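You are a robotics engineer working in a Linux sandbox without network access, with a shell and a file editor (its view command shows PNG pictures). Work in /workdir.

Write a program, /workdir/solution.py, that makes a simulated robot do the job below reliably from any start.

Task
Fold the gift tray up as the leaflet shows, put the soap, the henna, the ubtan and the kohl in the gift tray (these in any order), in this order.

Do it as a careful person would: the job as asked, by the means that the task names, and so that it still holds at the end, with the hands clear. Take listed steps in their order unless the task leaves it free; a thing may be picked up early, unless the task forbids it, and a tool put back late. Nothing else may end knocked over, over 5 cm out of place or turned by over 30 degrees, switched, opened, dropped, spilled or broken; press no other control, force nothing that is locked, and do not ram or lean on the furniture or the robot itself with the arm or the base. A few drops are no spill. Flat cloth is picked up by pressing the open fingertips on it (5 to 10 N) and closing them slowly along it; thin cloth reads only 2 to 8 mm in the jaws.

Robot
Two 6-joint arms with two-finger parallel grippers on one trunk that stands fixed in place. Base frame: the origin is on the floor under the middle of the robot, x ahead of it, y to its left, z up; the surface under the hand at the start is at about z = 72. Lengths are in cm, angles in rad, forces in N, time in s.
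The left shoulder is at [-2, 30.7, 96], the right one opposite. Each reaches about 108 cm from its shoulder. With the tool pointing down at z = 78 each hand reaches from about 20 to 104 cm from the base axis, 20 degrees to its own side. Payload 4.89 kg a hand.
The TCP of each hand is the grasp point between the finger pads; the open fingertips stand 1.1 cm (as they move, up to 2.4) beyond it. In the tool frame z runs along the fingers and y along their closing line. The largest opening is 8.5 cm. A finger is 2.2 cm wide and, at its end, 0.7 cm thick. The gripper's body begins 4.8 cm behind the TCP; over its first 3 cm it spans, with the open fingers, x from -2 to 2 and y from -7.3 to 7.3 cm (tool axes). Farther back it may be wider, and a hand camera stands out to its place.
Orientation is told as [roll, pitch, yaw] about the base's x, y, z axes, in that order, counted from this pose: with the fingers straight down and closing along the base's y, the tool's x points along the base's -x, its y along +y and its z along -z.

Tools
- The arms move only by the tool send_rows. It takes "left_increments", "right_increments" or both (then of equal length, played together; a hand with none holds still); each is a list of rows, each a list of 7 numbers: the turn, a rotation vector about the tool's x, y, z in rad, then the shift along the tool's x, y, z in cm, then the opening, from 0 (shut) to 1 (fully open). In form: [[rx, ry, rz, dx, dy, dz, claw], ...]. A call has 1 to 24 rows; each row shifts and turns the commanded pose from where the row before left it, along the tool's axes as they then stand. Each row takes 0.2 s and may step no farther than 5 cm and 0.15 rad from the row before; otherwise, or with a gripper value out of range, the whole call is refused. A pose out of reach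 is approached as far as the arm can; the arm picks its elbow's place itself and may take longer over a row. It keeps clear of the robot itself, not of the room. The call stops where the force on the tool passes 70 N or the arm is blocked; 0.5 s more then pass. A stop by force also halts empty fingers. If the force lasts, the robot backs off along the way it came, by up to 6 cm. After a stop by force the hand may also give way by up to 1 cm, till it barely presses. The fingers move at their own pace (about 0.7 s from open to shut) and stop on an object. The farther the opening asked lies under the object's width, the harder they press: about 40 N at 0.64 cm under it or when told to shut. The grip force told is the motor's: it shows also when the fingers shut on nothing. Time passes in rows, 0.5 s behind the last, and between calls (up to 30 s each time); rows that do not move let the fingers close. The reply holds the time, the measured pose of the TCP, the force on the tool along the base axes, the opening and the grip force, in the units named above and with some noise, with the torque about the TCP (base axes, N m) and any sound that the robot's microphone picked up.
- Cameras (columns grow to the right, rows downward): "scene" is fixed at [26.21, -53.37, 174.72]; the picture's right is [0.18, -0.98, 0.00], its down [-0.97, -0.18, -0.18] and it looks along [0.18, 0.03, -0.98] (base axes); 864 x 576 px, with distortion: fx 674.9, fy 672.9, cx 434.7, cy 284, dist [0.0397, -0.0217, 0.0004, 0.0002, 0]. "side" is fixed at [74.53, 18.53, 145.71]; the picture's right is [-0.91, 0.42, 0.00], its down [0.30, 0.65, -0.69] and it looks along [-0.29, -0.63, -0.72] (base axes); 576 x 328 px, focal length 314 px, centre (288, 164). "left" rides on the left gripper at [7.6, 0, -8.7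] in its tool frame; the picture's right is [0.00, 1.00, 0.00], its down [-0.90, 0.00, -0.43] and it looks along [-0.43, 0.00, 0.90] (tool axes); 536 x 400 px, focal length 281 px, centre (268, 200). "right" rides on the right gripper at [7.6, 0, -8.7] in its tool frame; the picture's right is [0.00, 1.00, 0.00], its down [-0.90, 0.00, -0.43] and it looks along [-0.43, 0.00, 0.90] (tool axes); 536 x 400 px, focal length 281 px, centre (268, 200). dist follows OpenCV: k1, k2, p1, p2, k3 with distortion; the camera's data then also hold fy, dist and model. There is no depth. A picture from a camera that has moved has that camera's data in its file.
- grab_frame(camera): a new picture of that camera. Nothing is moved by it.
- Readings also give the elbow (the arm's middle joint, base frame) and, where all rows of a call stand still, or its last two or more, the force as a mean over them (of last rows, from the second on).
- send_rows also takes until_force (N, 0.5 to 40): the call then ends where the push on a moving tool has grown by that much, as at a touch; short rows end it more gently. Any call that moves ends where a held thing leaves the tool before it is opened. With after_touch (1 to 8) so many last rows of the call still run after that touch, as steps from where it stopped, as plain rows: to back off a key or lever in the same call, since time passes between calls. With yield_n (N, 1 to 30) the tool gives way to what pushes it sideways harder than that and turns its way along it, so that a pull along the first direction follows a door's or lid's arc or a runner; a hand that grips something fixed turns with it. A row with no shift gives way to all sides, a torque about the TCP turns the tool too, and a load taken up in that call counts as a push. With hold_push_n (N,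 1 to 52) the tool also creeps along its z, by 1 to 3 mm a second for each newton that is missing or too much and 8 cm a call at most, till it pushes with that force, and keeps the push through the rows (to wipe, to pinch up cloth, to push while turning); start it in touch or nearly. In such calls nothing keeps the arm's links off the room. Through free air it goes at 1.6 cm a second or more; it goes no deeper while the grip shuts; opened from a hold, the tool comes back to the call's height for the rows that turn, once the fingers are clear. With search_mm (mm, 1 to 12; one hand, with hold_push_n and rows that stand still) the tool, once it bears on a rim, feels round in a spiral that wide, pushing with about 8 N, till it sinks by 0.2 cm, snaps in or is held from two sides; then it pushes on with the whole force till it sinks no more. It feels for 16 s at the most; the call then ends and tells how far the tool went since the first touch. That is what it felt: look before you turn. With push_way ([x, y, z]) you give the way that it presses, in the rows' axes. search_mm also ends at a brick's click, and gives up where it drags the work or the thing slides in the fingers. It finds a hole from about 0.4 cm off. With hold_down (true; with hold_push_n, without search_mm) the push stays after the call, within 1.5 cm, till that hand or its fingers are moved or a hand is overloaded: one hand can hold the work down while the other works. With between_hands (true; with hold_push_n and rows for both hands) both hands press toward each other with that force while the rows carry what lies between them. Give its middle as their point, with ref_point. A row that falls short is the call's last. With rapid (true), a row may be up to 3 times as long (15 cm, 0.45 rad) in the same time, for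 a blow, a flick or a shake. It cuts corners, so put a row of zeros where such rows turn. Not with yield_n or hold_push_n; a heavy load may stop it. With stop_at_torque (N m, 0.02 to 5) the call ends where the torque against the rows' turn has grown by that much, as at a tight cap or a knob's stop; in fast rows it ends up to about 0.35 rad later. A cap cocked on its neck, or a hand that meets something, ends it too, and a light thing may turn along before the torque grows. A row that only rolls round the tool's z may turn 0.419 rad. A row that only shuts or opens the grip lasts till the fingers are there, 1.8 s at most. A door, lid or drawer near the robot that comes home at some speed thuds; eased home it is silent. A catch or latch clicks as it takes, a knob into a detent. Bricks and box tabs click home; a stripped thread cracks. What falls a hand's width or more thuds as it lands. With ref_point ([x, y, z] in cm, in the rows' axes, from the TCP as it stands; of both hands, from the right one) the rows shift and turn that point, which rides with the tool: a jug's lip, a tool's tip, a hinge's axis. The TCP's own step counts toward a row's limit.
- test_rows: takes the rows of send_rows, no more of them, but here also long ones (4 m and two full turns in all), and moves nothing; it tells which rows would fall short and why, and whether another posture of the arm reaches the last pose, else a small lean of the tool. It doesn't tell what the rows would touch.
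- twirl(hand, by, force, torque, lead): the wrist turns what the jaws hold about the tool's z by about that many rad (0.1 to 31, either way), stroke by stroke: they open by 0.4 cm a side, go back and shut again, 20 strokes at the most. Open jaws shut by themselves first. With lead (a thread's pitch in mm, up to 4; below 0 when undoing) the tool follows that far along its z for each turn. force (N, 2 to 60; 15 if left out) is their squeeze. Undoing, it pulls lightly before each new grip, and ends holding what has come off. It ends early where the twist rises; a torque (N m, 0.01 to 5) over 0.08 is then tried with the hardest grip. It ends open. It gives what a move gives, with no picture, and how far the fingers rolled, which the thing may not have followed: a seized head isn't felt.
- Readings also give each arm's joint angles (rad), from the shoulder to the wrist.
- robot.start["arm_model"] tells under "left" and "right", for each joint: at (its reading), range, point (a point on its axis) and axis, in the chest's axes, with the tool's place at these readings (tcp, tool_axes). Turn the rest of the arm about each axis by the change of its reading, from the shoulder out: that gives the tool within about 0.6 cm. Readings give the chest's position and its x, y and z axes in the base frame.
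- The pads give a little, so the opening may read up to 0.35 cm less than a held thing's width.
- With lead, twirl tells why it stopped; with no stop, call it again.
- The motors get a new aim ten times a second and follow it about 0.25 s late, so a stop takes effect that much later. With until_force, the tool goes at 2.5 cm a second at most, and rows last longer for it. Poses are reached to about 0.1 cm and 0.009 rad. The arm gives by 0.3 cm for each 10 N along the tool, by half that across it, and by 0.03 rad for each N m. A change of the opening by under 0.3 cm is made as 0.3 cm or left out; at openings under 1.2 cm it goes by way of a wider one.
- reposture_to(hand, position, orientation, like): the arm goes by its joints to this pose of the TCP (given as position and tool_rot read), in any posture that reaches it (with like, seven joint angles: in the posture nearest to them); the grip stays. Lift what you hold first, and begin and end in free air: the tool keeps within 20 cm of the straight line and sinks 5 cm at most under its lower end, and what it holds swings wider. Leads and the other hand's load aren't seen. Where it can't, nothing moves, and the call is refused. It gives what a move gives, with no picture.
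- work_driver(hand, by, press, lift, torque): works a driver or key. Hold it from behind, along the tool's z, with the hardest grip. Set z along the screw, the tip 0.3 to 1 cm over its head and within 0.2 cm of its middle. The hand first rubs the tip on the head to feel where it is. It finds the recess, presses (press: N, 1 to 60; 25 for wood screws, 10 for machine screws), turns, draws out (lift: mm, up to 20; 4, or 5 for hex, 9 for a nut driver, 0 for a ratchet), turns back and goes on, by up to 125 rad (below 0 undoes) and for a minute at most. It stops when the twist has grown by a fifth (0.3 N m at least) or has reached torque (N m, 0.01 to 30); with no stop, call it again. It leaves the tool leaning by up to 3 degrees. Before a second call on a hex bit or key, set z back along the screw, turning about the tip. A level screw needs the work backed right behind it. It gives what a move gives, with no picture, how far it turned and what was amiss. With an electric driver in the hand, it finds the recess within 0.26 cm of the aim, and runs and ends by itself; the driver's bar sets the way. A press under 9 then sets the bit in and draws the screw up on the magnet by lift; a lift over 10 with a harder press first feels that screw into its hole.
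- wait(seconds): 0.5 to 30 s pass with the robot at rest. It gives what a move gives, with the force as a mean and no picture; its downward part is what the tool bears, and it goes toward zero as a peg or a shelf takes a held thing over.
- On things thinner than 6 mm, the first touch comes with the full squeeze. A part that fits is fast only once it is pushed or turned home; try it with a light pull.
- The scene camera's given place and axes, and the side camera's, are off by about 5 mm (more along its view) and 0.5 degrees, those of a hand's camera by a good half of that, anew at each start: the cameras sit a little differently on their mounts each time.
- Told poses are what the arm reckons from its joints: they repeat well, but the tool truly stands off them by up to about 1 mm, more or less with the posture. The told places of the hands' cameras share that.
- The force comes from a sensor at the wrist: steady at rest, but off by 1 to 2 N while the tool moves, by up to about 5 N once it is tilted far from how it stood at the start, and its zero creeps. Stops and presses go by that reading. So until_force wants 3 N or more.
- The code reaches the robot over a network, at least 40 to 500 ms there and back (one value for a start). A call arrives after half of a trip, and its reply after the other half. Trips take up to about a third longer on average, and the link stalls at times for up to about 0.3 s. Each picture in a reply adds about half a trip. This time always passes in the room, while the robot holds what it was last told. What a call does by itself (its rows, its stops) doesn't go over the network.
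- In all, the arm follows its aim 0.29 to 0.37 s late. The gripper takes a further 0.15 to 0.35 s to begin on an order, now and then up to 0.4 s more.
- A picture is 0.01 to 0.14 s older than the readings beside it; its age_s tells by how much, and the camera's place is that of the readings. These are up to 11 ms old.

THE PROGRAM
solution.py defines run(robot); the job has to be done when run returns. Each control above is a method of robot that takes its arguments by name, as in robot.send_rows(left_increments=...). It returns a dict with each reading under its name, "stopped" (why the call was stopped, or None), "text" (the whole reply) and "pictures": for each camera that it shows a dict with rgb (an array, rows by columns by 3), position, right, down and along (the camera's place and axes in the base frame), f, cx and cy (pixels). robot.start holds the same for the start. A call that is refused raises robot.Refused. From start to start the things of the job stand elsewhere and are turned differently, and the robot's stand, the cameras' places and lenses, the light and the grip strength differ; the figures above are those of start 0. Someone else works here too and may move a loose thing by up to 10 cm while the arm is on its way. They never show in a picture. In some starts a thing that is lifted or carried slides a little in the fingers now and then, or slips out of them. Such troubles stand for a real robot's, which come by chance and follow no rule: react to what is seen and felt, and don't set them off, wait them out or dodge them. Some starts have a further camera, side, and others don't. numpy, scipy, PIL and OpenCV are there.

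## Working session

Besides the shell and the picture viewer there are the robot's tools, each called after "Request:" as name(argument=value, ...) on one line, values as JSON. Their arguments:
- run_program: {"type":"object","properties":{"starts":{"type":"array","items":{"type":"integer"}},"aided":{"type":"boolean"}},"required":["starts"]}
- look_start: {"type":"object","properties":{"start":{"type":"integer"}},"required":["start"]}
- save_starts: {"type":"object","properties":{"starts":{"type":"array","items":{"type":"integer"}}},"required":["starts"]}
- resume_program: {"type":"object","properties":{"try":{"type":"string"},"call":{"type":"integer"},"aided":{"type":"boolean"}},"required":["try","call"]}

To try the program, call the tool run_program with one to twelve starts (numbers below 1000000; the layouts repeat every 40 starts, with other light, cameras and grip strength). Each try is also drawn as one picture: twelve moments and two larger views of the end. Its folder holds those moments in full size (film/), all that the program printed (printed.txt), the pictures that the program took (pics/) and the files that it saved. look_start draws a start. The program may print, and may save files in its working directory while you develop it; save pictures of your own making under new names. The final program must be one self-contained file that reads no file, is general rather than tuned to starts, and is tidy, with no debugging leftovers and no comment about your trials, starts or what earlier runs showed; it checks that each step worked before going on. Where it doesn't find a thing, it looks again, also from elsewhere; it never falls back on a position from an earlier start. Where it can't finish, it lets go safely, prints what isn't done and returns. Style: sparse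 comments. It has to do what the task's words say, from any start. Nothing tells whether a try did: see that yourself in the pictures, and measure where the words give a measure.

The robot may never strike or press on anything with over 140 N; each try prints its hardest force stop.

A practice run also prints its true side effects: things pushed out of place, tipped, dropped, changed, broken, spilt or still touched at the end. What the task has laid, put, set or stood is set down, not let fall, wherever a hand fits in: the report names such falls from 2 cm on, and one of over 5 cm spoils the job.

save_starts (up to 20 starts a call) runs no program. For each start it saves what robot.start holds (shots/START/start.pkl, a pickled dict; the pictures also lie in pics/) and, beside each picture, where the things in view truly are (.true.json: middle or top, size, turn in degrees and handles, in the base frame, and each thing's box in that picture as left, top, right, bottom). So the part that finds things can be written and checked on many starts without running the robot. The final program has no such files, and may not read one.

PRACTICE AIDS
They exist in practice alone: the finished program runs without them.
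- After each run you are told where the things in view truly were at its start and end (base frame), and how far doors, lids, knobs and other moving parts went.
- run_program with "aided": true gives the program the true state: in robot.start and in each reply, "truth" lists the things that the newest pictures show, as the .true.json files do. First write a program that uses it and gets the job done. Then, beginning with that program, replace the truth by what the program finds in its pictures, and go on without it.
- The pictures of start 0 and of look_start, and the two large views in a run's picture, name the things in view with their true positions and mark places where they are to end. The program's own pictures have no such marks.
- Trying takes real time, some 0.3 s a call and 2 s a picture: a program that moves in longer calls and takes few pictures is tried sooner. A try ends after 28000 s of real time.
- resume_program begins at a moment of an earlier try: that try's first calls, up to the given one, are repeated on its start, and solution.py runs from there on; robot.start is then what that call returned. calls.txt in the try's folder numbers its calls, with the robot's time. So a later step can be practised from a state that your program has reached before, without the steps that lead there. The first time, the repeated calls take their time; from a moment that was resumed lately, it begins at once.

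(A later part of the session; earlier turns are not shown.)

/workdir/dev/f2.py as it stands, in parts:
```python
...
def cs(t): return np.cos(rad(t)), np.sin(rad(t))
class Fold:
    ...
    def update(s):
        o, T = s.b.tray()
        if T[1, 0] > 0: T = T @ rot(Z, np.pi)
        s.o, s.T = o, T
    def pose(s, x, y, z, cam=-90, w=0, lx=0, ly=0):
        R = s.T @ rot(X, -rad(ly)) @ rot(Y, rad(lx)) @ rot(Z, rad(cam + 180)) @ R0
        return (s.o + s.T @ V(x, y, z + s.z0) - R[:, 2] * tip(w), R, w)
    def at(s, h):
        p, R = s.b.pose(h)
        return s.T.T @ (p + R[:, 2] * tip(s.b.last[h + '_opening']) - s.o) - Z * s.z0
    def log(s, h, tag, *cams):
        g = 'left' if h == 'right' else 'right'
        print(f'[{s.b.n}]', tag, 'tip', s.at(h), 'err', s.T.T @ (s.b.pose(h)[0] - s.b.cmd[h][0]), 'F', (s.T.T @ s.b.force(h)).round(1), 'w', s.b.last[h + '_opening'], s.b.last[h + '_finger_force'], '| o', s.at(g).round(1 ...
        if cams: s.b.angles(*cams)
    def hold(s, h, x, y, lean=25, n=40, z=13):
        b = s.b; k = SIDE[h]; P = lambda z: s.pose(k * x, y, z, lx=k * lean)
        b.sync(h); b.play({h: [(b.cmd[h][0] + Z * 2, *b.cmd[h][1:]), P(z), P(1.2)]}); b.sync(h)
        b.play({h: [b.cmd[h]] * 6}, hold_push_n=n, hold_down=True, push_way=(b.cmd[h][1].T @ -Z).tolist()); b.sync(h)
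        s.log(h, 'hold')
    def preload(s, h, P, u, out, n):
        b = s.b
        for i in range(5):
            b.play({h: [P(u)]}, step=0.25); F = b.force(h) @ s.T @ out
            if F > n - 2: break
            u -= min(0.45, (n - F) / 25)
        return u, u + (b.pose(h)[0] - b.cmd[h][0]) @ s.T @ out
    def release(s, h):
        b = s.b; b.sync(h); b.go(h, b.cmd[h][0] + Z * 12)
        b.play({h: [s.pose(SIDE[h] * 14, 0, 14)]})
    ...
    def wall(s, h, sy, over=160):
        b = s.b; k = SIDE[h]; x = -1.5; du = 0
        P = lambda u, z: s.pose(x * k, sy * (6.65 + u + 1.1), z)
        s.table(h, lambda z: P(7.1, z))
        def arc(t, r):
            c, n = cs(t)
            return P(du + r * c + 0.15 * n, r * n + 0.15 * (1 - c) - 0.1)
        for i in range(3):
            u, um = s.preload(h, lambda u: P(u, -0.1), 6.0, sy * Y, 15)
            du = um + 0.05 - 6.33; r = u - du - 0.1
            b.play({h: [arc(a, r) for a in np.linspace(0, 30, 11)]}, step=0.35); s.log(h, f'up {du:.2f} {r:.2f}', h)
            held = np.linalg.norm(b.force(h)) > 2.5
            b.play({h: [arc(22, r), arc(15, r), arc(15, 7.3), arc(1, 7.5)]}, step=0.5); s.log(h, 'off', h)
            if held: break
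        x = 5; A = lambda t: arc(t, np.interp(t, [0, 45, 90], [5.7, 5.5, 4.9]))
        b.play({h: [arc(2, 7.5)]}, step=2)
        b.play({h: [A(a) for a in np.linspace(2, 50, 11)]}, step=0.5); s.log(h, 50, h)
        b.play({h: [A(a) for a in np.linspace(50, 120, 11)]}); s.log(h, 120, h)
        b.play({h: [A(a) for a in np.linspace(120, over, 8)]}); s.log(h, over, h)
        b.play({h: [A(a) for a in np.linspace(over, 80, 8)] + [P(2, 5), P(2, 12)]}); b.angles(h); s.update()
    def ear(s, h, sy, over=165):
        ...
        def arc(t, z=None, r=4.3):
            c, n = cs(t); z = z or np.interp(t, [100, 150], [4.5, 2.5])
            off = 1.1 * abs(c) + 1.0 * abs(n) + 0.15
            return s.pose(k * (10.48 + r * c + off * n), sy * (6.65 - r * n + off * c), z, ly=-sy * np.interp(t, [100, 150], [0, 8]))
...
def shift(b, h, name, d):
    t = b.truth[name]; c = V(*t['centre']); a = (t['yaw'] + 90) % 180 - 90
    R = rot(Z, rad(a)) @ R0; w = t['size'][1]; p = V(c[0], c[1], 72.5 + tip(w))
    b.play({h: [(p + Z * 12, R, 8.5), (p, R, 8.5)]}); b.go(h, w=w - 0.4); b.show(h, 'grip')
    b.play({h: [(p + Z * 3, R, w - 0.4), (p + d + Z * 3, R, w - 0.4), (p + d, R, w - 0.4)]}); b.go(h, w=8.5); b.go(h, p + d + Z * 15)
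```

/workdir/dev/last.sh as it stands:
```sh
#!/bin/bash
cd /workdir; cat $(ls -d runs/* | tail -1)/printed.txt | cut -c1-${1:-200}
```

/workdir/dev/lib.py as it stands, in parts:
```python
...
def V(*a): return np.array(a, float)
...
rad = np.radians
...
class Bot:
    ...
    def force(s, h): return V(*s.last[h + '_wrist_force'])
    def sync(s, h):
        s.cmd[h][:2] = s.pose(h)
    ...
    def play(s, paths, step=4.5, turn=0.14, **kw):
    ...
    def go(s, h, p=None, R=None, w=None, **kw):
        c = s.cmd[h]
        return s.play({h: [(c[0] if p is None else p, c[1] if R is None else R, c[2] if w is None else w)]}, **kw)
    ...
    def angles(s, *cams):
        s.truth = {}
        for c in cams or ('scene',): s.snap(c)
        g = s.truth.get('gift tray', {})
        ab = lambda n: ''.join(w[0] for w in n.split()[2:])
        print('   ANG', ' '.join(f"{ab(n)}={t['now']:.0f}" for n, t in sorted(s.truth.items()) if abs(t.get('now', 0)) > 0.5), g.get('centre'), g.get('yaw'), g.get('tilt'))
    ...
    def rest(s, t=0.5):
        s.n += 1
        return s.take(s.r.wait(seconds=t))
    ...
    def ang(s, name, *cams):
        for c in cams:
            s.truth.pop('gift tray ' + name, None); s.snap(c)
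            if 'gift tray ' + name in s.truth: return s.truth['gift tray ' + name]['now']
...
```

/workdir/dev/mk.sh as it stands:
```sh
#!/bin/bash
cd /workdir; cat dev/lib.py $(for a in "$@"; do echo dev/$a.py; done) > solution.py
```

Request:
resume_program(try="019_start13", call=9, aided=true)

```text
start 13: the program ran to its end; ended at 237 s after 131 calls; force stops 0; side effects: gift tray is still touched; picture: runs/024_start13/film.png
truly, at the start (base frame, cm): gift tray middle [59.5, -19.4, 72.1], turned -51.0 degrees; soap middle [32.0, 5.9, 73.3], turned -109.0 degrees; gift tray inside top [59.8, -19.1, 72.3], turned -51.0 degrees; henna middle [69.1, -45.8, 73.1], turned -159.0 degrees; ubtan middle [53.8, 25.0, 73.5], turned -159.0 degrees; kohl middle [91.5, -38.4, 73.1], turned 4.0 degrees; gift tray left back ear middle [58.7, -2.8, 72.1], turned to 0.0 degrees (shut 90.0, open 0.0); gift tray left wall top middle [48.6, -5.7, 72.1], turned to 0.0 degrees (shut 90.0, open 0.0); gift tray left inner wall middle [46.5, -3.0, 72.1], turned to 0.0 degrees (shut 90.0, open 0.0); gift tray left outer wall middle [50.8, -8.4, 72.1], turned to 0.0 degrees (shut 90.0, open 0.0); gift tray back wall middle [67.2, -13.3, 72.1], turned to 0.0 degrees (shut 90.0, open 0.0); leaflet middle [86.2, -11.5, 85.3], turned -57.0 degrees; gift tray right front ear middle [60.3, -36.0, 72.1], turned to 0.0 degrees (shut 90.0, open 0.0); gift tray right wall top middle [70.4, -33.1, 72.1], turned to 0.0 degrees (shut 90.0, open 0.0); gift tray right inner wall middle [72.5, -35.7, 72.1], turned to 0.0 degrees (shut 90.0, open 0.0); gift tray right outer wall middle [68.2, -30.3, 72.1], turned to 0.0 degrees (shut 90.0, open 0.0)
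truly, at the end (base frame, cm): gift tray middle [59.6, -19.7, 72.1], turned -52.0 degrees; soap middle [32.0, 5.9, 73.3], turned -109.0 degrees; gift tray inside top [59.9, -19.5, 72.3], turned -52.0 degrees; henna middle [77.1, -54.9, 73.1], turned -159.0 degrees; ubtan middle [53.8, 25.0, 73.5], turned -159.0 degrees; kohl middle [91.5, -38.4, 73.1], turned 4.0 degrees; gift tray back wall middle [67.3, -13.8, 72.2], turned to 0.2 degrees (shut 90.0, open 0.0); gift tray left outer wall middle [51.0, -8.6, 72.2], turned to 0.0 degrees (shut 90.0, open 0.0); gift tray left back ear middle [59.0, -3.2, 72.2], turned to 0.0 degrees (shut 90.0, open 0.0); gift tray left wall top middle [48.9, -5.9, 72.2], turned to -0.0 degrees (shut 90.0, open 0.0); gift tray front wall middle [51.8, -25.7, 72.2], turned to 0.3 degrees (shut 90.0, open 0.0); gift tray left front ear middle [43.7, -15.0, 72.2], turned to 0.0 degrees (shut 90.0, open 0.0); gift tray left inner wall middle [46.8, -3.2, 72.2], turned to -0.0 degrees (shut 90.0, open 0.0); leaflet middle [86.2, -11.5, 85.3], turned -57.0 degrees; gift tray right back ear middle [75.5, -24.5, 72.2], turned to 0.0 degrees (shut 90.0, open 0.0); gift tray right outer wall middle [68.1, -30.8, 72.2], turned to 0.1 degrees (shut 90.0, open 0.0)
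truly, parts that move: gift tray left back ear turns from 90 (shut) to 0 (open) degrees: 0 at the start, 0 to 0 on the way, 0 at the end; gift tray left wall top turns from 90 (shut) to 0 (open) degrees: 0 at the start, 0 to 0 on the way, -0 at the end; gift tray left inner wall turns from 90 (shut) to 0 (open) degrees: 0 at the start, 0 to 0 on the way, -0 at the end; gift tray left outer wall turns from 90 (shut) to 0 (open) degrees: 0 at the start, 0 to 0.1 on the way, 0 at the end; gift tray back wall turns from 90 (shut) to 0 (open) degrees: 0 at the start, 0 to 8.6 on the way, 0.2 at the end; gift tray right front ear turns from 90 (shut) to 0 (open) degrees: 0 at the start, 0 to 0 on the way, 0 at the end; gift tray right wall top turns from 90 (shut) to 0 (open) degrees: 0 at the start, 0 to 0 on the way, 0 at the end; gift tray right inner wall turns from 90 (shut) to 0 (open) degrees: 0 at the start, 0 to 0 on the way, 0 at the end
[1] rot right p [ 45.99 -27.67  75.37] err [ 0.04 -0.   -0.05] rerr [0.003, -0.0, -0.002] w 0.0 0.0 F [ 0.2  0.3 -0.2] T [-0.01, 0.03, 0.0] g 34.6
[2] rot right p [ 46.01 -27.63  75.43] err [0.06 0.04 0.01] rerr [-0.003, -0.001, -0.005] w 0.0 0.0 F [-0.4  0.3  0.1] T [-0.05, -0.06, -0.01] g 35.1
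0.1 0 [0.01 0.03 0.04] u 5.80 um 6.14 [  0.3 -15.3   8.7] -> [ 2.1 -9.5 -1.7] [ -1.95 -13.84   0.71] ang 6.0
0.1 3 [ 0.06  0.05 -0.04] u 5.80 um 6.17 [  1.6 -15.1   4.6] -> [  2.3 -12.6  -1.5] [ -2.01 -13.88   0.75] ang 6.4
0.2 0 [-0.02  0.05 -0.01] u 5.79 um 6.16 [  0.6 -15.4   8.4] -> [  1.3 -12.2  -1.7] [ -1.96 -13.94   0.63] ang 5.9
0.2 3 [ 0.01  0.08 -0.07] u 5.81 um 6.19 [  1.4 -13.2   7.1] -> [  2.2 -12.7  -1.2] [ -1.97 -13.91   0.79] ang 6.9
0.3 0 [-0.   -0.   -0.05] u 5.82 um 6.19 [  0.4 -12.3   7.9] -> [  1.5 -11.3  -1.5] [ -1.98 -13.95   0.54] ang 5.2
0.3 3 [0.03 0.08 0.01] u 5.76 um 6.16 [  1.7 -14.8   5.1] -> [  2.5 -12.3  -1.7] [ -1.96 -13.91   0.7 ] ang 5.9
0.5 0 [-0.03  0.04 -0.02] u 5.80 um 6.19 [  0.1 -15.1   8.1] -> [  0.8 -11.5  -1.7] [ -1.99 -13.95   0.66] ang 6.1
0.5 3 [ 0.07  0.04 -0.07] u 5.75 um 6.17 [  1.7 -14.9   5.1] -> [  1.8 -14.6  -1.6] [ -1.98 -13.91   0.76] ang 6.6
0.1 0 [ 0.03  0.06 -0.12] u 5.68 um 6.19 [ 0.7 12.7  1.9] -> [ 1.8 12.2 -1.8] [-1.82 13.89  0.86] ang 7.8
0.1 3 [ 0.06  0.02 -0.11] u 5.72 um 6.27 [-0.2 15.4  0.4] -> [-0.5 14.3 -2. ] [-1.89 13.96  0.92] ang 7.9
0.2 0 [ 0.07  0.03 -0.12] u 5.78 um 6.34 [-1.  13.1  2.1] -> [ 1.5 12.2 -1.5] [-1.86 13.94  0.86] ang 7.7
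0.2 3 [ 0.09  0.   -0.06] u 5.70 um 6.24 [-0.4 15.1  0.5] -> [-0.2 16.1 -1.7] [-1.89 13.93  0.94] ang 8.2
0.3 0 [ 0.1   0.02 -0.1 ] u 5.69 um 6.27 [-0.4 16.4  1.8] -> [ 2.4 15.  -1.4] [-1.85 13.98  0.86] ang 7.7
0.3 3 [ 0.08  0.04 -0.11] u 5.66 um 6.28 [-0.5 15.7  0.2] -> [-0.4 15.6 -1.2] [-1.89 14.    0.88] ang 7.6
0.5 0 [ 0.05  0.05 -0.13] u 5.80 um 6.30 [-1.2 14.   2.9] -> [-1.2 14.1 -1.5] [-1.91 14.01  0.88] ang 8.2
0.5 3 [ 0.09  0.09 -0.05] u 5.73 um 6.27 [-1.  15.6  0.4] -> [-0.6 15.3 -1.4] [-1.91 13.95  0.99] ang 8.6
```

```bash
cd /workdir && python - <<'EOF'
s=open('/workdir/dev/f2.py').read()
s=s.replace("b.sync(h); b.play({h: [(b.cmd[h][0] + Z * 2, *b.cmd[h][1:]), P(z), P(1.2)]}); b.sync(h)","b.go(h, b.cmd[h][0] + Z * 4); b.sync(h); b.play({h: [P(z), P(1.0)]})")
a=s.index("        for i in range(3):\n            u, um"); b=s.index("        x = 5;")
s=s[:a]+'''        for i in range(3):
            u, um = s.preload(h, lambda u: P(u, -0.1), 6.0, sy * Y, 14); s.log(h, 'pre')
            du = um + 0.05 - 6.33; r = u - du
            b.play({h: [P(u - z * z / 12, z) for z in np.arange(0.1, 0.91, 0.2)]}); s.log(h, f'up {du:.2f} {r:.2f}', h)
            b.play({h: [arc(a, r - 0.1) for a in np.linspace(12, 30, 7)]}, step=0.35); s.log(h, f'up {du:.2f} {r:.2f}', h)
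            held = np.linalg.norm(b.force(h)) > 2.5
            b.play({h: [arc(22, r), arc(15, r), arc(15, 7.3), arc(1, 7.5)]}, step=0.5); b.angles(h)
            if held: break
'''+s[b:]
open('/workdir/dev/f2.py','w').write(s)
EOF
cat > dev/e9.py <<'EOF'
def run(robot):
    b = Bot(robot); f = Fold(b)
    shift(b, 'right', 'henna', V(8, -9, 0))
    b.play({'left': [f.pose(-15, 0, 22)], 'right': [f.pose(15, 0, 22)]}); b.sync('left'); b.sync('right')
    f.hold('left', 4.5, 1.8)
    f.wall('right', -1, 168)
    b.play({'right': [f.pose(9, 0, 12), f.pose(8, 13, 12)]})
    f.hold('left', 4.5, -1.8, z=3)
    f.wall('right', 1, 172)
    f.ear('right', -1, 165)
    f.ear('right', 1, 170)
    b.play({'right': [f.pose(14, 0, 14)]})
    f.release('left'); b.angles('left', 'right'); f.update()
    f.hold('right', 4, 0, lean=15)
    f.ear('left', -1, 165)
    f.ear('left', 1, 170)
    b.angles('scene', 'side')
EOF
dev/mk.sh f2 e9
```

```text
(no output)
```

Request:
run_program(starts=[13], aided=true)

```text
start 13: the program ran to its end; ended at 191 s after 114 calls; force stops 0; side effects: gift tray is still touched; picture: runs/025_start13/film.png
truly, at the start (base frame, cm): gift tray middle [59.5, -19.4, 72.1], turned -51.0 degrees; soap middle [32.0, 5.9, 73.3], turned -109.0 degrees; gift tray inside top [59.8, -19.1, 72.3], turned -51.0 degrees; henna middle [69.1, -45.8, 73.1], turned -159.0 degrees; ubtan middle [53.8, 25.0, 73.5], turned -159.0 degrees; kohl middle [91.5, -38.4, 73.1], turned 4.0 degrees; gift tray left back ear middle [58.7, -2.8, 72.1], turned to 0.0 degrees (shut 90.0, open 0.0); gift tray left wall top middle [48.6, -5.7, 72.1], turned to 0.0 degrees (shut 90.0, open 0.0); gift tray left inner wall middle [46.5, -3.0,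 72.1], turned to 0.0 degrees (shut 90.0, open 0.0); gift tray left outer wall middle [50.8, -8.4, 72.1], turned to 0.0 degrees (shut 90.0, open 0.0); gift tray back wall middle [67.2, -13.3, 72.1], turned to 0.0 degrees (shut 90.0, open 0.0); leaflet middle [86.2, -11.5, 85.3], turned -57.0 degrees; gift tray right front ear middle [60.3, -36.0, 72.1], turned to 0.0 degrees (shut 90.0, open 0.0); gift tray right wall top middle [70.4, -33.1, 72.1], turned to 0.0 degrees (shut 90.0, open 0.0); gift tray right inner wall middle [72.5, -35.7, 72.1], turned to 0.0 degrees (shut 90.0, open 0.0); gift tray right outer wall middle [68.2, -30.3, 72.1], turned to 0.0 degrees (shut 90.0, open 0.0)
truly, at the end (base frame, cm): gift tray middle [60.1, -19.3, 72.1], turned -51.0 degrees; soap middle [32.0, 5.9, 73.3], turned -109.0 degrees; gift tray inside top [60.4, -19.1, 72.3], turned -51.0 degrees; henna middle [77.1, -54.8, 73.1], turned -159.0 degrees; ubtan middle [53.8, 25.0, 73.5], turned -159.0 degrees; kohl middle [91.5, -38.4, 73.1], turned 4.0 degrees; gift tray right back ear middle [70.1, -24.9, 75.7], turned to 86.9 degrees (shut 90.0, open 0.0); gift tray back wall middle [65.7, -14.8, 75.3], turned to 79.6 degrees (shut 90.0, open 0.0); gift tray left back ear middle [56.7, -8.5, 75.7], turned to 89.9 degrees (shut 90.0, open 0.0); gift tray right outer wall middle [68.9, -30.2, 72.2], turned to 0.0 degrees (shut 90.0, open 0.0); gift tray front wall middle [52.4, -25.5, 72.2], turned to 0.1 degrees (shut 90.0, open 0.0); gift tray left outer wall middle [51.2, -8.5, 72.2], turned to 0.0 degrees (shut 90.0, open 0.0); gift tray right wall top middle [71.1, -32.9, 72.2], turned to 0.1 degrees (shut 90.0, open 0.0); gift tray right front ear middle [61.1, -35.9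, 72.2], turned to 0.0 degrees (shut 90.0, open 0.0); gift tray left wall top middle [49.0, -5.8, 72.2], turned to 0.0 degrees (shut 90.0, open 0.0); gift tray left inner wall middle [46.9, -3.1, 72.2], turned to -0.0 degrees (shut 90.0, open 0.0)
truly, parts that move: gift tray left back ear turns from 90 (shut) to 0 (open) degrees: 0 at the start, -73.6 to 168.8 on the way, 89.9 at the end; gift tray left wall top turns from 90 (shut) to 0 (open) degrees: 0 at the start, 0 to 0 on the way, 0 at the end; gift tray left inner wall turns from 90 (shut) to 0 (open) degrees: 0 at the start, 0 to 0 on the way, -0 at the end; gift tray left outer wall turns from 90 (shut) to 0 (open) degrees: 0 at the start, 0 to 0.1 on the way, 0 at the end; gift tray back wall turns from 90 (shut) to 0 (open) degrees: 0 at the start, 0 to 160.4 on the way, 79.6 at the end; gift tray right front ear turns from 90 (shut) to 0 (open) degrees: 0 at the start, 0 to 0 on the way, 0 at the end; gift tray right wall top turns from 90 (shut) to 0 (open) degrees: 0 at the start, 0 to 0.1 on the way, 0.1 at the end; gift tray right inner wall turns from 90 (shut) to 0 (open) degrees: 0 at the start, 0 to 0 on the way, 0 at the end
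. 38.]
   ANG bw=29 [60.0, -19.4, 72.1] -51.0 0
   ANG bw=11 [60.0, -19.4, 72.1] -51.0 0
[69] 50 tip [ 5.06 11.29  4.07] err [ 0.06  0.11 -0.04] F [-0.9  5.3 -0.9] w 0.0 32.9 | o [-4.3 -2.   0.2] [-6. -5. 38.]
   ANG bw=54 [60.0, -19.5, 72.1] -51.0 0
[71] 120 tip [5.04 5.43 4.54] err [0.04 0.17 0.17] F [-0.4  4.2  2. ] w 0.0 32.7 | o [-4.3 -2.   0.2] [-6. -4. 38.]
   ANG bw=117 [60.0, -19.5, 72.1] -51.0 0
[73] 172 tip [5.02 3.26 2.46] err [0.03 0.5  1.58] F [-4.5  6.9 30.3] w 0.0 32.9 | o [-4.3 -2.   0.2] [-5. -5. 39.]
   ANG bw=160 lbe=-74 rbe=-74 [60.0, -19.5, 72.1] -51.0 0
   ANG bw=84 lbe=-37 rbe=-37 [60.0, -19.5, 72.1] -51.0 0
[78] ear tip [11.6  -2.42  4.45] err [-0.02 -0.07 -0.05] F [-0.1  0.3 -0.3] w 0.0 34.6 | o [-4.3 -1.7  0.2] [-5. -5. 40.]
   ANG bw=84 rbe=-37 [60.1, -19.5, 72.1] -51.0 0
[80] ear tip [ 6.73 -4.13  2.44] err [ 0.04 -0.02 -0.06] F [-0.4  0.7 -0.4] w 0.0 34.5 | o [-4.3 -1.7  0.2] [-5. -5. 40.]
   ANG bw=84 lbe=-37 rbe=-37 [60.1, -19.5, 72.1] -51.0 0
   ANG bw=84 lbe=-37 [60.1, -19.5, 72.1] -51.0 0
[85] ear tip [11.69  2.3   4.39] err [ 0.07 -0.05 -0.11] F [ 1.5  0.9 -0.2] w 0.0 34.2 | o [-4.3 -1.7  0.2] [-5. -5. 40.]
   ANG bw=92 lbe=-37 rbe=92 [60.1, -19.5, 72.1] -51.0 0
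[87] ear tip [6.54 4.49 2.47] err [ 0.06 -0.02 -0.02] F [ 0.2 -1.   0.3] w 0.0 35.0 | o [-4.3 -1.7  0.2] [-5. -5. 40.]
   ANG bw=82 lbe=-37 rbe=164 [60.1, -19.5, 72.1] -51.0 0
   ANG bw=82 lbe=-37 rbe=87 [60.1, -19.5, 72.1] -51.0 0
   ANG lbe=-37 rbe=87 [60.0, -19.4, 72.1] -51.0 0
[98] hold tip [ 3.95 -0.02  0.25] err [0. 0. 0.] F [-7.4 -8.5 38.4] w 0.0 33.0 | o [-13.8  -0.1  12.2] [-0.  0.  0.]
[100] ear tip [-11.82  -2.24   2.59] err [-0.12  0.1  -1.91] F [-0.6  0.6 -0.1] w 0.0 34.6 | o [ 4.  -0.   0.3] [-8. -8. 39.]
   ANG bw=82 lbe=-37 rbe=87 [60.0, -19.3, 72.1] -51.0 0
[102] ear tip [-6.89 -4.01  0.51] err [-0.11  0.1  -1.98] F [-0.6  0.4 -0.5] w 0.0 34.9 | o [4.  0.  0.3] [-7. -8. 39.]
   ANG bw=82 lbe=-37 rbe=87 [60.0, -19.3, 72.1] -51.0 0
   ANG bw=82 lbe=-37 rbe=87 [60.0, -19.3, 72.1] -51.0 0
[107] ear tip [-11.74   2.42   2.7 ] err [-0.04  0.07 -1.8 ] F [-1.7  1.1 -0.7] w 0.0 34.4 | o [ 4.  -0.   0.3] [-7. -7. 38.]
   ANG bw=92 lbe=94 rbe=87 [60.0, -19.3, 72.1] -51.0 0
[109] ear tip [-6.69  4.6   0.52] err [-0.13  0.08 -1.98] F [-0.8  0.1 -0.2] w 0.0 34.2 | o [ 4.  -0.   0.3] [-7. -7. 39.]
   ANG bw=82 lbe=169 rbe=87 [60.1, -19.3, 72.1] -51.0 0
   ANG bw=80 lbe=90 rbe=87 [60.1, -19.3, 72.1] -51.0 0
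   ANG bw=80 lbe=90 rbe=87 [60.1, -19.3, 72.1] -51.0 0
```

```bash
cd /workdir && dev/last.sh | head -48 | sed 's/ w 0.0 [0-9.]* / /'
```

```text
[2] grip right p [ 69.16 -45.77  74.63] err [0.06 0.03 0.01] rerr [0.001, -0.003, 0.001] w 5.04 4.6 F [ 0.2  0.4 -0.1] T [-0.03, 0.0, 0.0] g 16.5
[9] hold tip [-4.58  1.77  0.23] err [0. 0. 0.] F [-9.7 -1.7 39.8] | o [14.9 -0.1 22.1] [-0.  0.  0.]
[11] touch tip [ -1.51 -14.77  -0.  ] err [0. 0. 0.] F [0.2 1.  1.7] | o [-4.6  1.8  0.2] [-10.  -2.  40.]
z0 -0.001678075529937928
[13] pre tip [ -1.49 -13.97   0.  ] err [-0.01 -0.48  0.1 ] F [  0.6 -14.6   7.1] | o [-4.6  1.8  0.2] [-9. -1. 39.]
[14] up -0.10 5.80 tip [ -1.52 -13.9    0.7 ] err [-0.03 -0.47 -0.2 ] F [  3.5 -13.   -1.5] | o [-4.5  1.8  0.2] [-8. -0. 40.]
   ANG fw=6 [59.6, -19.4, 72.1] -51.0 0
[16] up -0.10 5.80 tip [ -1.54 -12.68   2.77] err [-0.05 -0.01 -0.  ] F [ 0.1  0.1 -0.4] | o [-4.5  1.9  0.2] [-9.  3. 39.]
   ANG  [59.8, -19.3, 72.1] -51.0 0
   ANG  [59.8, -19.3, 72.1] -51.0 0
[21] pre tip [ -1.53 -13.77   0.01] err [-0.04 -0.44  0.11] F [  0.5 -14.3   7.8] | o [-4.5  1.9  0.2] [-7.  3. 39.]
[22] up -0.29 5.84 tip [ -1.55 -13.73   0.67] err [-0.06 -0.46 -0.23] F [  1.7 -11.6  -1.5] | o [-4.5  1.9  0.2] [-8.  3. 39.]
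   ANG fw=6 [59.8, -19.3, 72.1] -51.0 0
[24] up -0.29 5.84 tip [ -1.54 -12.5    2.79] err [-0.05  0.01 -0.  ] F [-0.1  0.2 -0.4] | o [-4.5  2.   0.2] [-7.  4. 39.]
   ANG  [59.9, -19.3, 72.1] -51.0 0
   ANG  [59.9, -19.3, 72.1] -51.0 0
[30] pre tip [ -1.51 -13.62   0.02] err [-0.03 -0.51  0.12] F [  0.6 -14.9   8. ] | o [-4.5  2.   0.2] [-6.  5. 39.]
[31] up -0.44 5.77 tip [ -1.53 -13.58   0.68] err [-0.04 -0.52 -0.22] F [  1.  -15.8  -1. ] | o [-4.5  2.   0.2] [-7.  5. 39.]
   ANG fw=6 [59.9, -19.3, 72.1] -51.0 0
[33] up -0.44 5.77 tip [ -1.52 -12.24   2.73] err [-0.04  0.05 -0.02] F [-0.   0.3 -0.8] | o [-4.4  2.1  0.2] [-6.  6. 38.]
   ANG  [60.1, -19.2, 72.1] -51.0 0
   ANG  [60.1, -19.2, 72.1] -51.0 0
[38] 50 tip [  4.94 -10.96   4.14] err [-0.07 -0.03  0.03] F [-0.3  0.1 -0.7] | o [-4.4  2.1  0.2] [-5.  6. 38.]
   ANG  [60.2, -19.2, 72.1] -50.0 0
[40] 120 tip [ 4.98 -4.98  4.37] err [-0.04  0.01 -0.  ] F [-0.1 -0.  -0.1] | o [-4.4  2.1  0.2] [-5.  6. 39.]
   ANG  [60.2, -19.2, 72.1] -50.0 0
[42] 168 tip [ 4.97 -2.54  1.19] err [-0.05  0.01 -0.02] F [0.1 0.3 0. ] | o [-4.4  2.1  0.2] [-4.  6. 38.]
   ANG  [60.2, -19.2, 72.1] -50.0 0
   ANG  [60.2, -19.2, 72.1] -50.0 0
[49] hold tip [-4.44 -1.84  0.21] err [0. 0. 0.] F [-10.9  -1.4  38.9] | o [ 8.  12.9 11.9] [ 0.  0. -0.]
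[51] touch tip [-1.56 14.84  0.02] err [0. 0. 0.] F [-0.3  0.8  1.2] | o [-4.4 -1.8  0.2] [-10.  -1.  39.]
z0 0.018321924470058093
[53] pre tip [-1.42 13.97  0.05] err [0.08 0.49 0.15] F [ 0.2 14.7 -0.4] | o [-4.4 -1.9  0.2] [-8. -3. 38.]
[54] up -0.11 5.79 tip [-1.38 13.85  1.  ] err [0.13 0.44 0.1 ] F [ 1.3 13.4 -1.7] | o [-4.4 -1.9  0.2] [-9. -3. 39.]
   ANG bw=9 [60.1, -19.3, 72.1] -50.0 0
[56] up -0.11 5.79 tip [-1.41 12.67  2.77] err [ 0.1   0.02 -0.  ] F [-0.3  0.3 -0.4] | o [-4.4 -1.9  0.2] [-8. -4. 38.]
   ANG  [60.0, -19.4, 72.1] -50.0 0
   ANG  [60.1, -19.4, 72.1] -50.0 0
[61] pre tip [-1.39 13.89  0.03] err [0.11 0.52 0.13] F [ 0.2 17.1 -0.3] | o [-4.3 -1.9  0.2] [-7. -4. 39.]
[62] up -0.19 5.76 tip [-1.38 13.77  1.03] err [0.12 0.46 0.13] F [ 2.  15.  -1.2] | o [-4.3 -2.   0.2] [-7. -5. 39.]
   ANG bw=9 [60.0, -19.4, 72.1] -51.0 0
[64] up -0.19 5.76 tip [-1.34 13.08  3.03] err [0.15 0.49 0.28] F [ 0.4 15.9  2.1] | o [-4.3 -2.   0.2] [-7. -5. 38.]
   ANG bw=29 [60.0, -19.4, 72.1] -51.0 0
   ANG bw=11 [60.0, -19.4, 72.1] -51.0 0
[69] 50 tip [ 5.06 11.29  4.07] err [ 0.06  0.11 -0.04] F [-0.9  5.3 -0.9] | o [-4.3 -2.   0.2] [-6. -5. 38.]
   ANG bw=54 [60.0, -19.5, 72.1] -51.0 0
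[71] 120 tip [5.04 5.43 4.54] err [0.04 0.17 0.17] F [-0.4  4.2  2. ] | o [-4.3 -2.   0.2] [-6. -4. 38.]
   ANG bw=117 [60.0, -19.5, 72.1] -51.0 0
```

```bash
cd /workdir
python - <<'EOF'
s=open('/workdir/dev/f2.py').read()
s=s.replace("lean=25, n=40,","lean=25, n=46,")
s=s.replace("""        s.log(h, 'hold')
""","""        F = b.force(h) * V(1, 1, 0)
        b.play({h: [(b.cmd[h][0] + F / 25, *b.cmd[h][1:])] * 3}, hold_push_n=n, hold_down=True, push_way=(b.cmd[h][1].T @ -Z).tolist())
        s.log(h, f'hold {F}')
""")
s=s.replace("b = s.b; b.sync(h); b.go(h, b.cmd[h][0] + Z * 12)","b = s.b; b.go(h, b.cmd[h][0] + Z * 12); b.sync(h)")
s=s.replace("6.0, sy * Y, 14)","6.05, sy * Y, 11)").replace("arc(a, r - 0.1) for a","arc(a, r) for a")
s=s.replace("""        b.play({h: [A(a) for a in np.linspace(over, 80, 8)] + [P(2, 5), P(2, 12)]})""","""        for i in range(2):
            if sy > 0: b.rest(10); s.log(h, 'dwell', h)
            b.play({h: [A(a) for a in np.linspace(over, 70, 8)]}); b.angles(h)
            b.play({h: [A(a) for a in np.linspace(70, over, 12)]}); s.log(h, over, h)
        b.play({h: [A(a) for a in np.linspace(over, 80, 8)] + [P(2, 5), P(2, 12)]})""")
open('/workdir/dev/f2.py','w').write(s)
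EOF
dev/mk.sh f2 e9
```

```text
(no output)
```

Request:
run_program(starts=[13], aided=true)

```text
start 13: the program ran to its end; ended at 250 s after 144 calls; force stops 0; side effects: gift tray is still touched; picture: runs/026_start13/film.png
truly, at the start (base frame, cm): gift tray middle [59.5, -19.4, 72.1], turned -51.0 degrees; soap middle [32.0, 5.9, 73.3], turned -109.0 degrees; gift tray inside top [59.8, -19.1, 72.3], turned -51.0 degrees; henna middle [69.1, -45.8, 73.1], turned -159.0 degrees; ubtan middle [53.8, 25.0, 73.5], turned -159.0 degrees; kohl middle [91.5, -38.4, 73.1], turned 4.0 degrees; gift tray left back ear middle [58.7, -2.8, 72.1], turned to 0.0 degrees (shut 90.0, open 0.0); gift tray left wall top middle [48.6, -5.7, 72.1], turned to 0.0 degrees (shut 90.0, open 0.0); gift tray left inner wall middle [46.5, -3.0, 72.1], turned to 0.0 degrees (shut 90.0, open 0.0); gift tray left outer wall middle [50.8, -8.4, 72.1], turned to 0.0 degrees (shut 90.0, open 0.0); gift tray back wall middle [67.2, -13.3, 72.1], turned to 0.0 degrees (shut 90.0, open 0.0); leaflet middle [86.2, -11.5, 85.3], turned -57.0 degrees; gift tray right front ear middle [60.3, -36.0, 72.1], turned to 0.0 degrees (shut 90.0, open 0.0); gift tray right wall top middle [70.4, -33.1, 72.1], turned to 0.0 degrees (shut 90.0, open 0.0); gift tray right inner wall middle [72.5, -35.7, 72.1], turned to 0.0 degrees (shut 90.0, open 0.0); gift tray right outer wall middle [68.2, -30.3, 72.1], turned to 0.0 degrees (shut 90.0, open 0.0)
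truly, at the end (base frame, cm): gift tray middle [59.1, -19.0, 72.1], turned -52.0 degrees; soap middle [32.0, 5.9, 73.3], turned -109.0 degrees; gift tray inside top [59.4, -18.8, 72.3], turned -52.0 degrees; henna middle [77.2, -54.8, 73.1], turned -159.0 degrees; ubtan middle [53.8, 25.0, 73.5], turned -159.0 degrees; kohl middle [91.5, -38.4, 73.1], turned 4.0 degrees; gift tray right outer wall middle [67.8, -30.1, 72.2], turned to 0.1 degrees (shut 90.0, open 0.0); gift tray front wall middle [51.4, -25.1, 72.2], turned to 0.9 degrees (shut 90.0, open 0.0); gift tray back wall middle [66.9, -13.0, 72.2], turned to 0.0 degrees (shut 90.0, open 0.0); gift tray right wall top middle [69.9, -32.8, 72.2], turned to -0.0 degrees (shut 90.0, open 0.0); gift tray right front ear middle [59.8, -35.6, 72.2], turned to 0.0 degrees (shut 90.0, open 0.0); gift tray right back ear middle [75.1, -23.7, 72.2], turned to 0.0 degrees (shut 90.0, open 0.0); gift tray left outer wall middle [50.5, -8.0, 72.2], turned to 0.1 degrees (shut 90.0, open 0.0); gift tray left wall top middle [48.3, -5.3, 72.2], turned to -0.0 degrees (shut 90.0, open 0.0); gift tray left back ear middle [58.4, -2.5, 72.2], turned to 0.0 degrees (shut 90.0, open 0.0); gift tray right inner wall middle [72.0, -35.5, 72.2], turned to -0.0 degrees (shut 90.0, open 0.0)
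truly, parts that move: gift tray left back ear turns from 90 (shut) to 0 (open) degrees: 0 at the start, 0 to 0 on the way, 0 at the end; gift tray left wall top turns from 90 (shut) to 0 (open) degrees: 0 at the start, 0 to 0 on the way, -0 at the end; gift tray left inner wall turns from 90 (shut) to 0 (open) degrees: 0 at the start, 0 to 0 on the way, -0 at the end; gift tray left outer wall turns from 90 (shut) to 0 (open) degrees: 0 at the start, 0 to 0.1 on the way, 0.1 at the end; gift tray back wall turns from 90 (shut) to 0 (open) degrees: 0 at the start, 0 to 8.3 on the way, 0 at the end; gift tray right front ear turns from 90 (shut) to 0 (open) degrees: 0 at the start, 0 to 0 on the way, 0 at the end; gift tray right wall top turns from 90 (shut) to 0 (open) degrees: 0 at the start, 0 to 0 on the way, -0 at the end; gift tray right inner wall turns from 90 (shut) to 0 (open) degrees: 0 at the start, 0 to 0 on the way, -0 at the end
 [-0. -2. 46.]
   ANG fw=1 [59.3, -19.3, 72.1] -52.0 0
[92] dwell tip [4.99 2.94 0.86] err [-0.01  0.05 -0.02] F [-0.3  0.4  0. ] w 0.0 34.5 | o [-4.4 -1.9  0.2] [-1. -2. 46.]
   ANG fw=1 [59.3, -19.3, 72.1] -52.0 0
   ANG fw=1 [59.3, -19.3, 72.1] -52.0 0
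[96] 172 tip [5.01 2.92 0.81] err [ 0.01  0.04 -0.07] F [-0.3  0.3 -0.2] w 0.0 34.4 | o [-4.4 -1.9  0.2] [-0. -2. 46.]
   ANG fw=1 [59.3, -19.3, 72.1] -52.0 0
[98] dwell tip [5.01 2.92 0.83] err [ 0.01  0.04 -0.05] F [-0.4  0.5 -0.2] w 0.0 34.9 | o [-4.4 -1.9  0.2] [-0. -2. 46.]
   ANG fw=1 [59.3, -19.3, 72.1] -52.0 0
   ANG fw=1 [59.3, -19.3, 72.1] -52.0 0
[102] 172 tip [5.05 2.94 0.84] err [ 0.05  0.06 -0.04] F [-0.4  0.6  0. ] w 0.0 34.1 | o [-4.4 -1.9  0.2] [-0. -2. 46.]
   ANG fw=1 [59.3, -19.3, 72.1] -52.0 0
   ANG fw=1 [59.3, -19.3, 72.1] -52.0 0
[107] ear tip [11.62 -2.31  4.51] err [0.   0.06 0.01] F [ 0.1  0.  -0.2] w 0.0 34.5 | o [-4.2 -1.7  0.2] [-1. -3. 46.]
   ANG fw=1 [59.3, -19.3, 72.1] -52.0 0
[109] ear tip [ 6.72 -4.03  2.47] err [ 0.02  0.1  -0.02] F [-0.9  0.2 -0.3] w 0.0 34.7 | o [-4.2 -1.7  0.2] [-1. -3. 46.]
   ANG fw=1 [59.3, -19.3, 72.1] -52.0 0
   ANG fw=1 [59.3, -19.3, 72.1] -52.0 0
[114] ear tip [11.63  2.4   4.47] err [ 0.01  0.06 -0.03] F [-0.2  0.1  0. ] w 0.0 34.4 | o [-4.2 -1.7  0.2] [-1. -3. 47.]
   ANG fw=1 [59.3, -19.3, 72.1] -52.0 0
[116] ear tip [6.46 4.51 2.48] err [-0.03  0.01 -0.02] F [ 0.1 -0.6 -0.1] w 0.0 34.5 | o [-4.2 -1.7  0.2] [-1. -3. 47.]
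   ANG fw=1 [59.3, -19.3, 72.1] -52.0 0
   ANG fw=1 [59.3, -19.3, 72.1] -52.0 0
   ANG  [59.1, -19.0, 72.1] -52.0 0
[128] hold [-13.2   0.    0. ] tip [ 3.98 -0.1   0.25] err [0.31 0.39 0.01] F [-1.3  0.6 43.8] w 0.0 32.7 | o [-13.7  -0.1  14. ] [-0.  0. -1.]
[130] ear tip [-11.56  -2.36   4.44] err [ 0.06 -0.02 -0.06] F [-0.7  0.2 -0.6] w 0.0 34.0 | o [ 4.  -0.1  0.3] [-2.  0. 47.]
   ANG fw=1 [59.1, -19.0, 72.1] -52.0 0
[132] ear tip [-6.63 -4.13  2.42] err [ 0.06 -0.03 -0.08] F [-0.5  0.3 -0.4] w 0.0 34.2 | o [ 4.  -0.1  0.3] [-2.  1. 46.]
   ANG fw=1 [59.1, -19.0, 72.1] -52.0 0
   ANG fw=1 [59.1, -19.0, 72.1] -52.0 0
[137] ear tip [-11.61   2.26   4.39] err [ 0.02 -0.09 -0.11] F [-0.6  0.7 -0.2] w 0.0 34.3 | o [ 4.  -0.1  0.3] [-2.  1. 46.]
   ANG fw=1 [59.1, -19.0, 72.1] -52.0 0
[139] ear tip [-6.51  4.49  2.41] err [-0.01 -0.02 -0.09] F [-0.9  0.5  0.1] w 0.0 34.4 | o [ 4.  -0.1  0.3] [-2. -0. 46.]
   ANG fw=1 [59.1, -19.0, 72.1] -52.0 0
   ANG fw=1 [59.1, -19.0, 72.1] -52.0 0
   ANG fw=1 [59.1, -19.0, 72.1] -52.0 0
```

```bash
cd /workdir && dev/last.sh | head -60 | sed 's/ w 0.0 [0-9.]* / /'
```

```text
[2] grip right p [ 69.1  -45.75  74.64] err [-0.    0.05  0.02] rerr [0.003, -0.002, 0.005] w 5.01 4.6 F [0.  0.3 0.1] T [-0.01, 0.0, -0.02] g 16.7
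[10] hold [-8.5  7.7  0. ] tip [-4.48  1.9   0.2 ] err [ 0.42  0.06 -0.02] F [ 0.4 -0.5 44.3] | o [14.9 -0.1 22.1] [-0.  0. -0.]
[12] touch tip [ -1.53 -14.79  -0.02] err [0. 0. 0.] F [-0.2 -0.7  2. ] | o [-4.5  1.9  0.2] [ 0. -1. 46.]
z0 -0.02167807552993395
[14] pre tip [ -1.48 -14.     0.02] err [ 0.   -0.46  0.12] F [  0.2 -12.4   6.9] | o [-4.5  1.9  0.2] [ 0.  0. 46.]
[15] up -0.04 5.82 tip [ -1.49 -13.92   0.73] err [ 0.   -0.43 -0.17] F [  1.2 -11.1  -1.7] | o [-4.5  1.9  0.2] [-0.  0. 46.]
   ANG fw=6 [59.5, -19.4, 72.1] -51.0 0
[17] up -0.04 5.82 tip [ -1.52 -12.89   2.81] err [-0.03 -0.07 -0.02] F [-0.2  0.  -0.4] | o [-4.5  1.9  0.2] [ 0. -0. 46.]
   ANG  [59.5, -19.4, 72.1] -51.0 0
   ANG  [59.5, -19.4, 72.1] -51.0 0
[22] pre tip [ -1.49 -13.95   0.03] err [-0.   -0.34  0.13] F [  1.3 -10.6   5.9] | o [-4.5  1.9  0.2] [ 1.  0. 46.]
[23] up -0.08 5.94 tip [ -1.48 -13.92   0.72] err [ 0.01 -0.36 -0.18] F [ 1.6 -9.4 -1.7] | o [-4.5  1.9  0.2] [ 0.  0. 46.]
   ANG fw=6 [59.5, -19.4, 72.1] -51.0 0
[25] up -0.08 5.94 tip [ -1.48 -12.94   2.92] err [ 0.01 -0.07  0.03] F [-0.   0.3 -0.3] | o [-4.5  1.9  0.2] [ 1.  0. 46.]
   ANG  [59.5, -19.4, 72.1] -51.0 0
   ANG  [59.5, -19.4, 72.1] -51.0 0
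[30] pre tip [ -1.52 -13.96   0.02] err [-0.03 -0.36  0.12] F [ -2.3 -11.4   7. ] | o [-4.5  1.9  0.2] [ 1.  0. 45.]
[31] up -0.08 5.92 tip [ -1.53 -13.91   0.78] err [-0.04 -0.38 -0.12] F [ 1.5 -8.9 -2.1] | o [-4.5  1.9  0.2] [ 0.  0. 46.]
   ANG fw=7 [59.6, -19.4, 72.1] -51.0 0
[33] up -0.08 5.92 tip [ -1.46 -12.92   2.89] err [ 0.03 -0.06  0.01] F [-0.3  0.4 -0.5] | o [-4.5  1.9  0.2] [ 1.  0. 46.]
   ANG  [59.6, -19.4, 72.1] -51.0 0
   ANG  [59.6, -19.4, 72.1] -51.0 0
[38] 50 tip [  4.99 -11.34   4.15] err [-0.02 -0.08  0.03] F [ 0.1  0.2 -0.3] | o [-4.5  2.   0.2] [ 0.  1. 46.]
   ANG fw=1 [59.6, -19.3, 72.1] -51.0 0
[40] 120 tip [ 5.   -5.43  4.41] err [-0.01 -0.09  0.04] F [-0.1 -0.1 -0.2] | o [-4.5  2.   0.2] [ 1.  1. 46.]
   ANG fw=1 [59.6, -19.3, 72.1] -51.0 0
[42] 168 tip [ 5.02 -2.95  1.23] err [ 0.01 -0.06  0.01] F [-0.4  0.7 -0.1] | o [-4.5  2.   0.2] [ 0.  1. 46.]
   ANG fw=1 [59.6, -19.3, 72.1] -51.0 0
   ANG fw=1 [59.6, -19.4, 72.1] -51.0 0
[46] 168 tip [ 5.03 -2.94  1.27] err [ 0.01 -0.05  0.05] F [ 0.2  0.2 -0.4] | o [-4.5  2.   0.2] [-0.  1. 47.]
   ANG fw=1 [59.6, -19.4, 72.1] -51.0 0
   ANG fw=1 [59.6, -19.4, 72.1] -51.0 0
[50] 168 tip [ 5.01 -2.97  1.24] err [ 0.   -0.08  0.02] F [-0.1  0.7  0.2] | o [-4.5  2.   0.2] [ 0.  1. 46.]
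   ANG fw=1 [59.6, -19.4, 72.1] -51.0 0
   ANG fw=1 [59.6, -19.4, 72.1] -51.0 0
[58] hold [-9.3  8.3  0. ] tip [-4.39 -1.8   0.26] err [ 0.46  0.08 -0.02] F [ 2.9 -1.8 43.7] | o [ 7.9 12.9 12.1] [ 0.  0. -0.]
[60] touch tip [-1.45 14.79  0.03] err [0. 0. 0.] F [0.3 0.9 1.1] | o [-4.4 -1.8  0.3] [ 1. -1. 44.]
z0 0.008321924470067188
[62] pre tip [-1.51 14.03  0.01] err [-0.03  0.34  0.11] F [ 0.3 11.3  0.9] | o [-4.4 -1.8  0.2] [ 1. -1. 45.]
[63] up -0.02 5.94 tip [-1.53 13.95  0.93] err [-0.04  0.32  0.03] F [-1.7 11.3 -1.7] | o [-4.4 -1.8  0.2] [ 0. -1. 45.]
   ANG bw=8 fw=1 [59.4, -19.2, 72.1] -51.0 0
[65] up -0.02 5.94 tip [-1.48 13.    2.87] err [ 0.01  0.06 -0.02] F [-0.3  0.1 -0.7] | o [-4.4 -1.8  0.2] [ 0. -1. 45.]
   ANG fw=1 [59.4, -19.2, 72.1] -51.0 0
   ANG fw=1 [59.4, -19.2, 72.1] -51.0 0
[70] pre tip [-1.48 14.05  0.01] err [0.01 0.39 0.11] F [ 0.4 11.   0.6] | o [-4.4 -1.8  0.2] [ 0. -2. 45.]
[71] up 0.00 5.89 tip [-1.45 13.97  0.8 ] err [ 0.03  0.38 -0.1 ] F [ 0.9 10.6 -2.2] | o [-4.4 -1.8  0.2] [ 0. -2. 45.]
   ANG bw=7 fw=1 [59.4, -19.2, 72.1] -51.0 0
[73] up 0.00 5.89 tip [-1.49 13.04  2.79] err [-0.    0.12 -0.08] F [-0.2  0.3 -0.7] | o [-4.4 -1.8  0.2] [ 0. -1. 44.]
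   ANG fw=1 [59.4, -19.2, 72.1] -51.0 0
   ANG fw=1 [59.4, -19.2, 72.1] -51.0 0
[78] pre tip [-1.49 14.02  0.  ] err [0.   0.39 0.1 ] F [ 0.8 11.3  1. ] | o [-4.4 -1.8  0.2] [ 0. -1. 45.]
[79] up -0.03 5.89 tip [-1.49 13.99  0.82] err [ 0.01  0.42 -0.08] F [-1.2 11.7 -2. ] | o [-4.4 -1.8  0.2] [ 0. -2. 45.]
   ANG bw=7 fw=1 [59.4, -19.2, 72.1] -51.0 0
[81] up -0.03 5.89 tip [-1.43 12.93  2.83] err [ 0.07  0.05 -0.04] F [-0.4  0.2 -0.9] | o [-4.4 -1.8  0.2] [ 0. -1. 44.]
   ANG fw=1 [59.4, -19.2, 72.1] -51.0 0
   ANG fw=1 [59.4, -19.2, 72.1] -51.0 0
[86] 50 tip [ 5.01 11.35  4.02] err [ 0.01  0.03 -0.1 ] F [-0.3  0.8 -0.4] | o [-4.5 -1.9  0.2] [ 0. -2. 46.]
   ANG fw=1 [59.3, -19.3, 72.1] -52.0 0
[88] 120 tip [5.04 5.49 4.32] err [ 0.04  0.1  -0.05] F [ 0.   0.6 -0.3] | o [-4.4 -1.9  0.2] [-1. -2. 46.]
   ANG fw=1 [59.3, -19.3, 72.1] -52.0 0
```

```bash
cd /workdir; cat > dev/e10.py <<'EOF'
def run(robot):
    b = Bot(robot); f = Fold(b); h = 'right'; sy = -1; nm = 'front wall'
    for mode, back in (('side', 0), ('side', 3), ('pad', 2.8)):
        c, n = cs(back)
        if mode == 'side': P = lambda u, z: f.pose(-2, sy * (6.65 + u + 1.1 * c), z + 1.1 * n, ly=sy * back)
        else: P = lambda u, z: f.pose(4, sy * (6.65 + u - 4.27 * c), z + 4.27 * n + 0.03, 0, 8.5, ly=sy * back)
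        b.play({h: [f.pose(4, -15, 3), P(7.3, 3), P(7.3, 1)]}); b.play({h: [P(7.3, -0.1)]}, step=0.5)
        u, um = f.preload(h, lambda u: P(u, -0.1), 6.0, sy * Y, 13); z0 = f.at(h)[2]
        print(mode, back, u, um)
        for z in np.arange(0.7, 2.3, 0.15):
            b.play({h: [P(u - z * z / 12, z)]}); a = b.ang(nm, h); zz = f.at(h)[2] - z0
            print(f'{zz:.2f} {6.33 * np.sin(rad(a)):.2f} {a}', (f.T.T @ b.force(h)).round(1))
            if a < 2: break
        b.play({h: [P(u, -0.1), P(7.3, 0)] if a > 2 else [P(7.3, 1)]}, step=0.2); b.angles(h); f.update()
EOF
dev/mk.sh f2 e10
```

```text
(no output)
```

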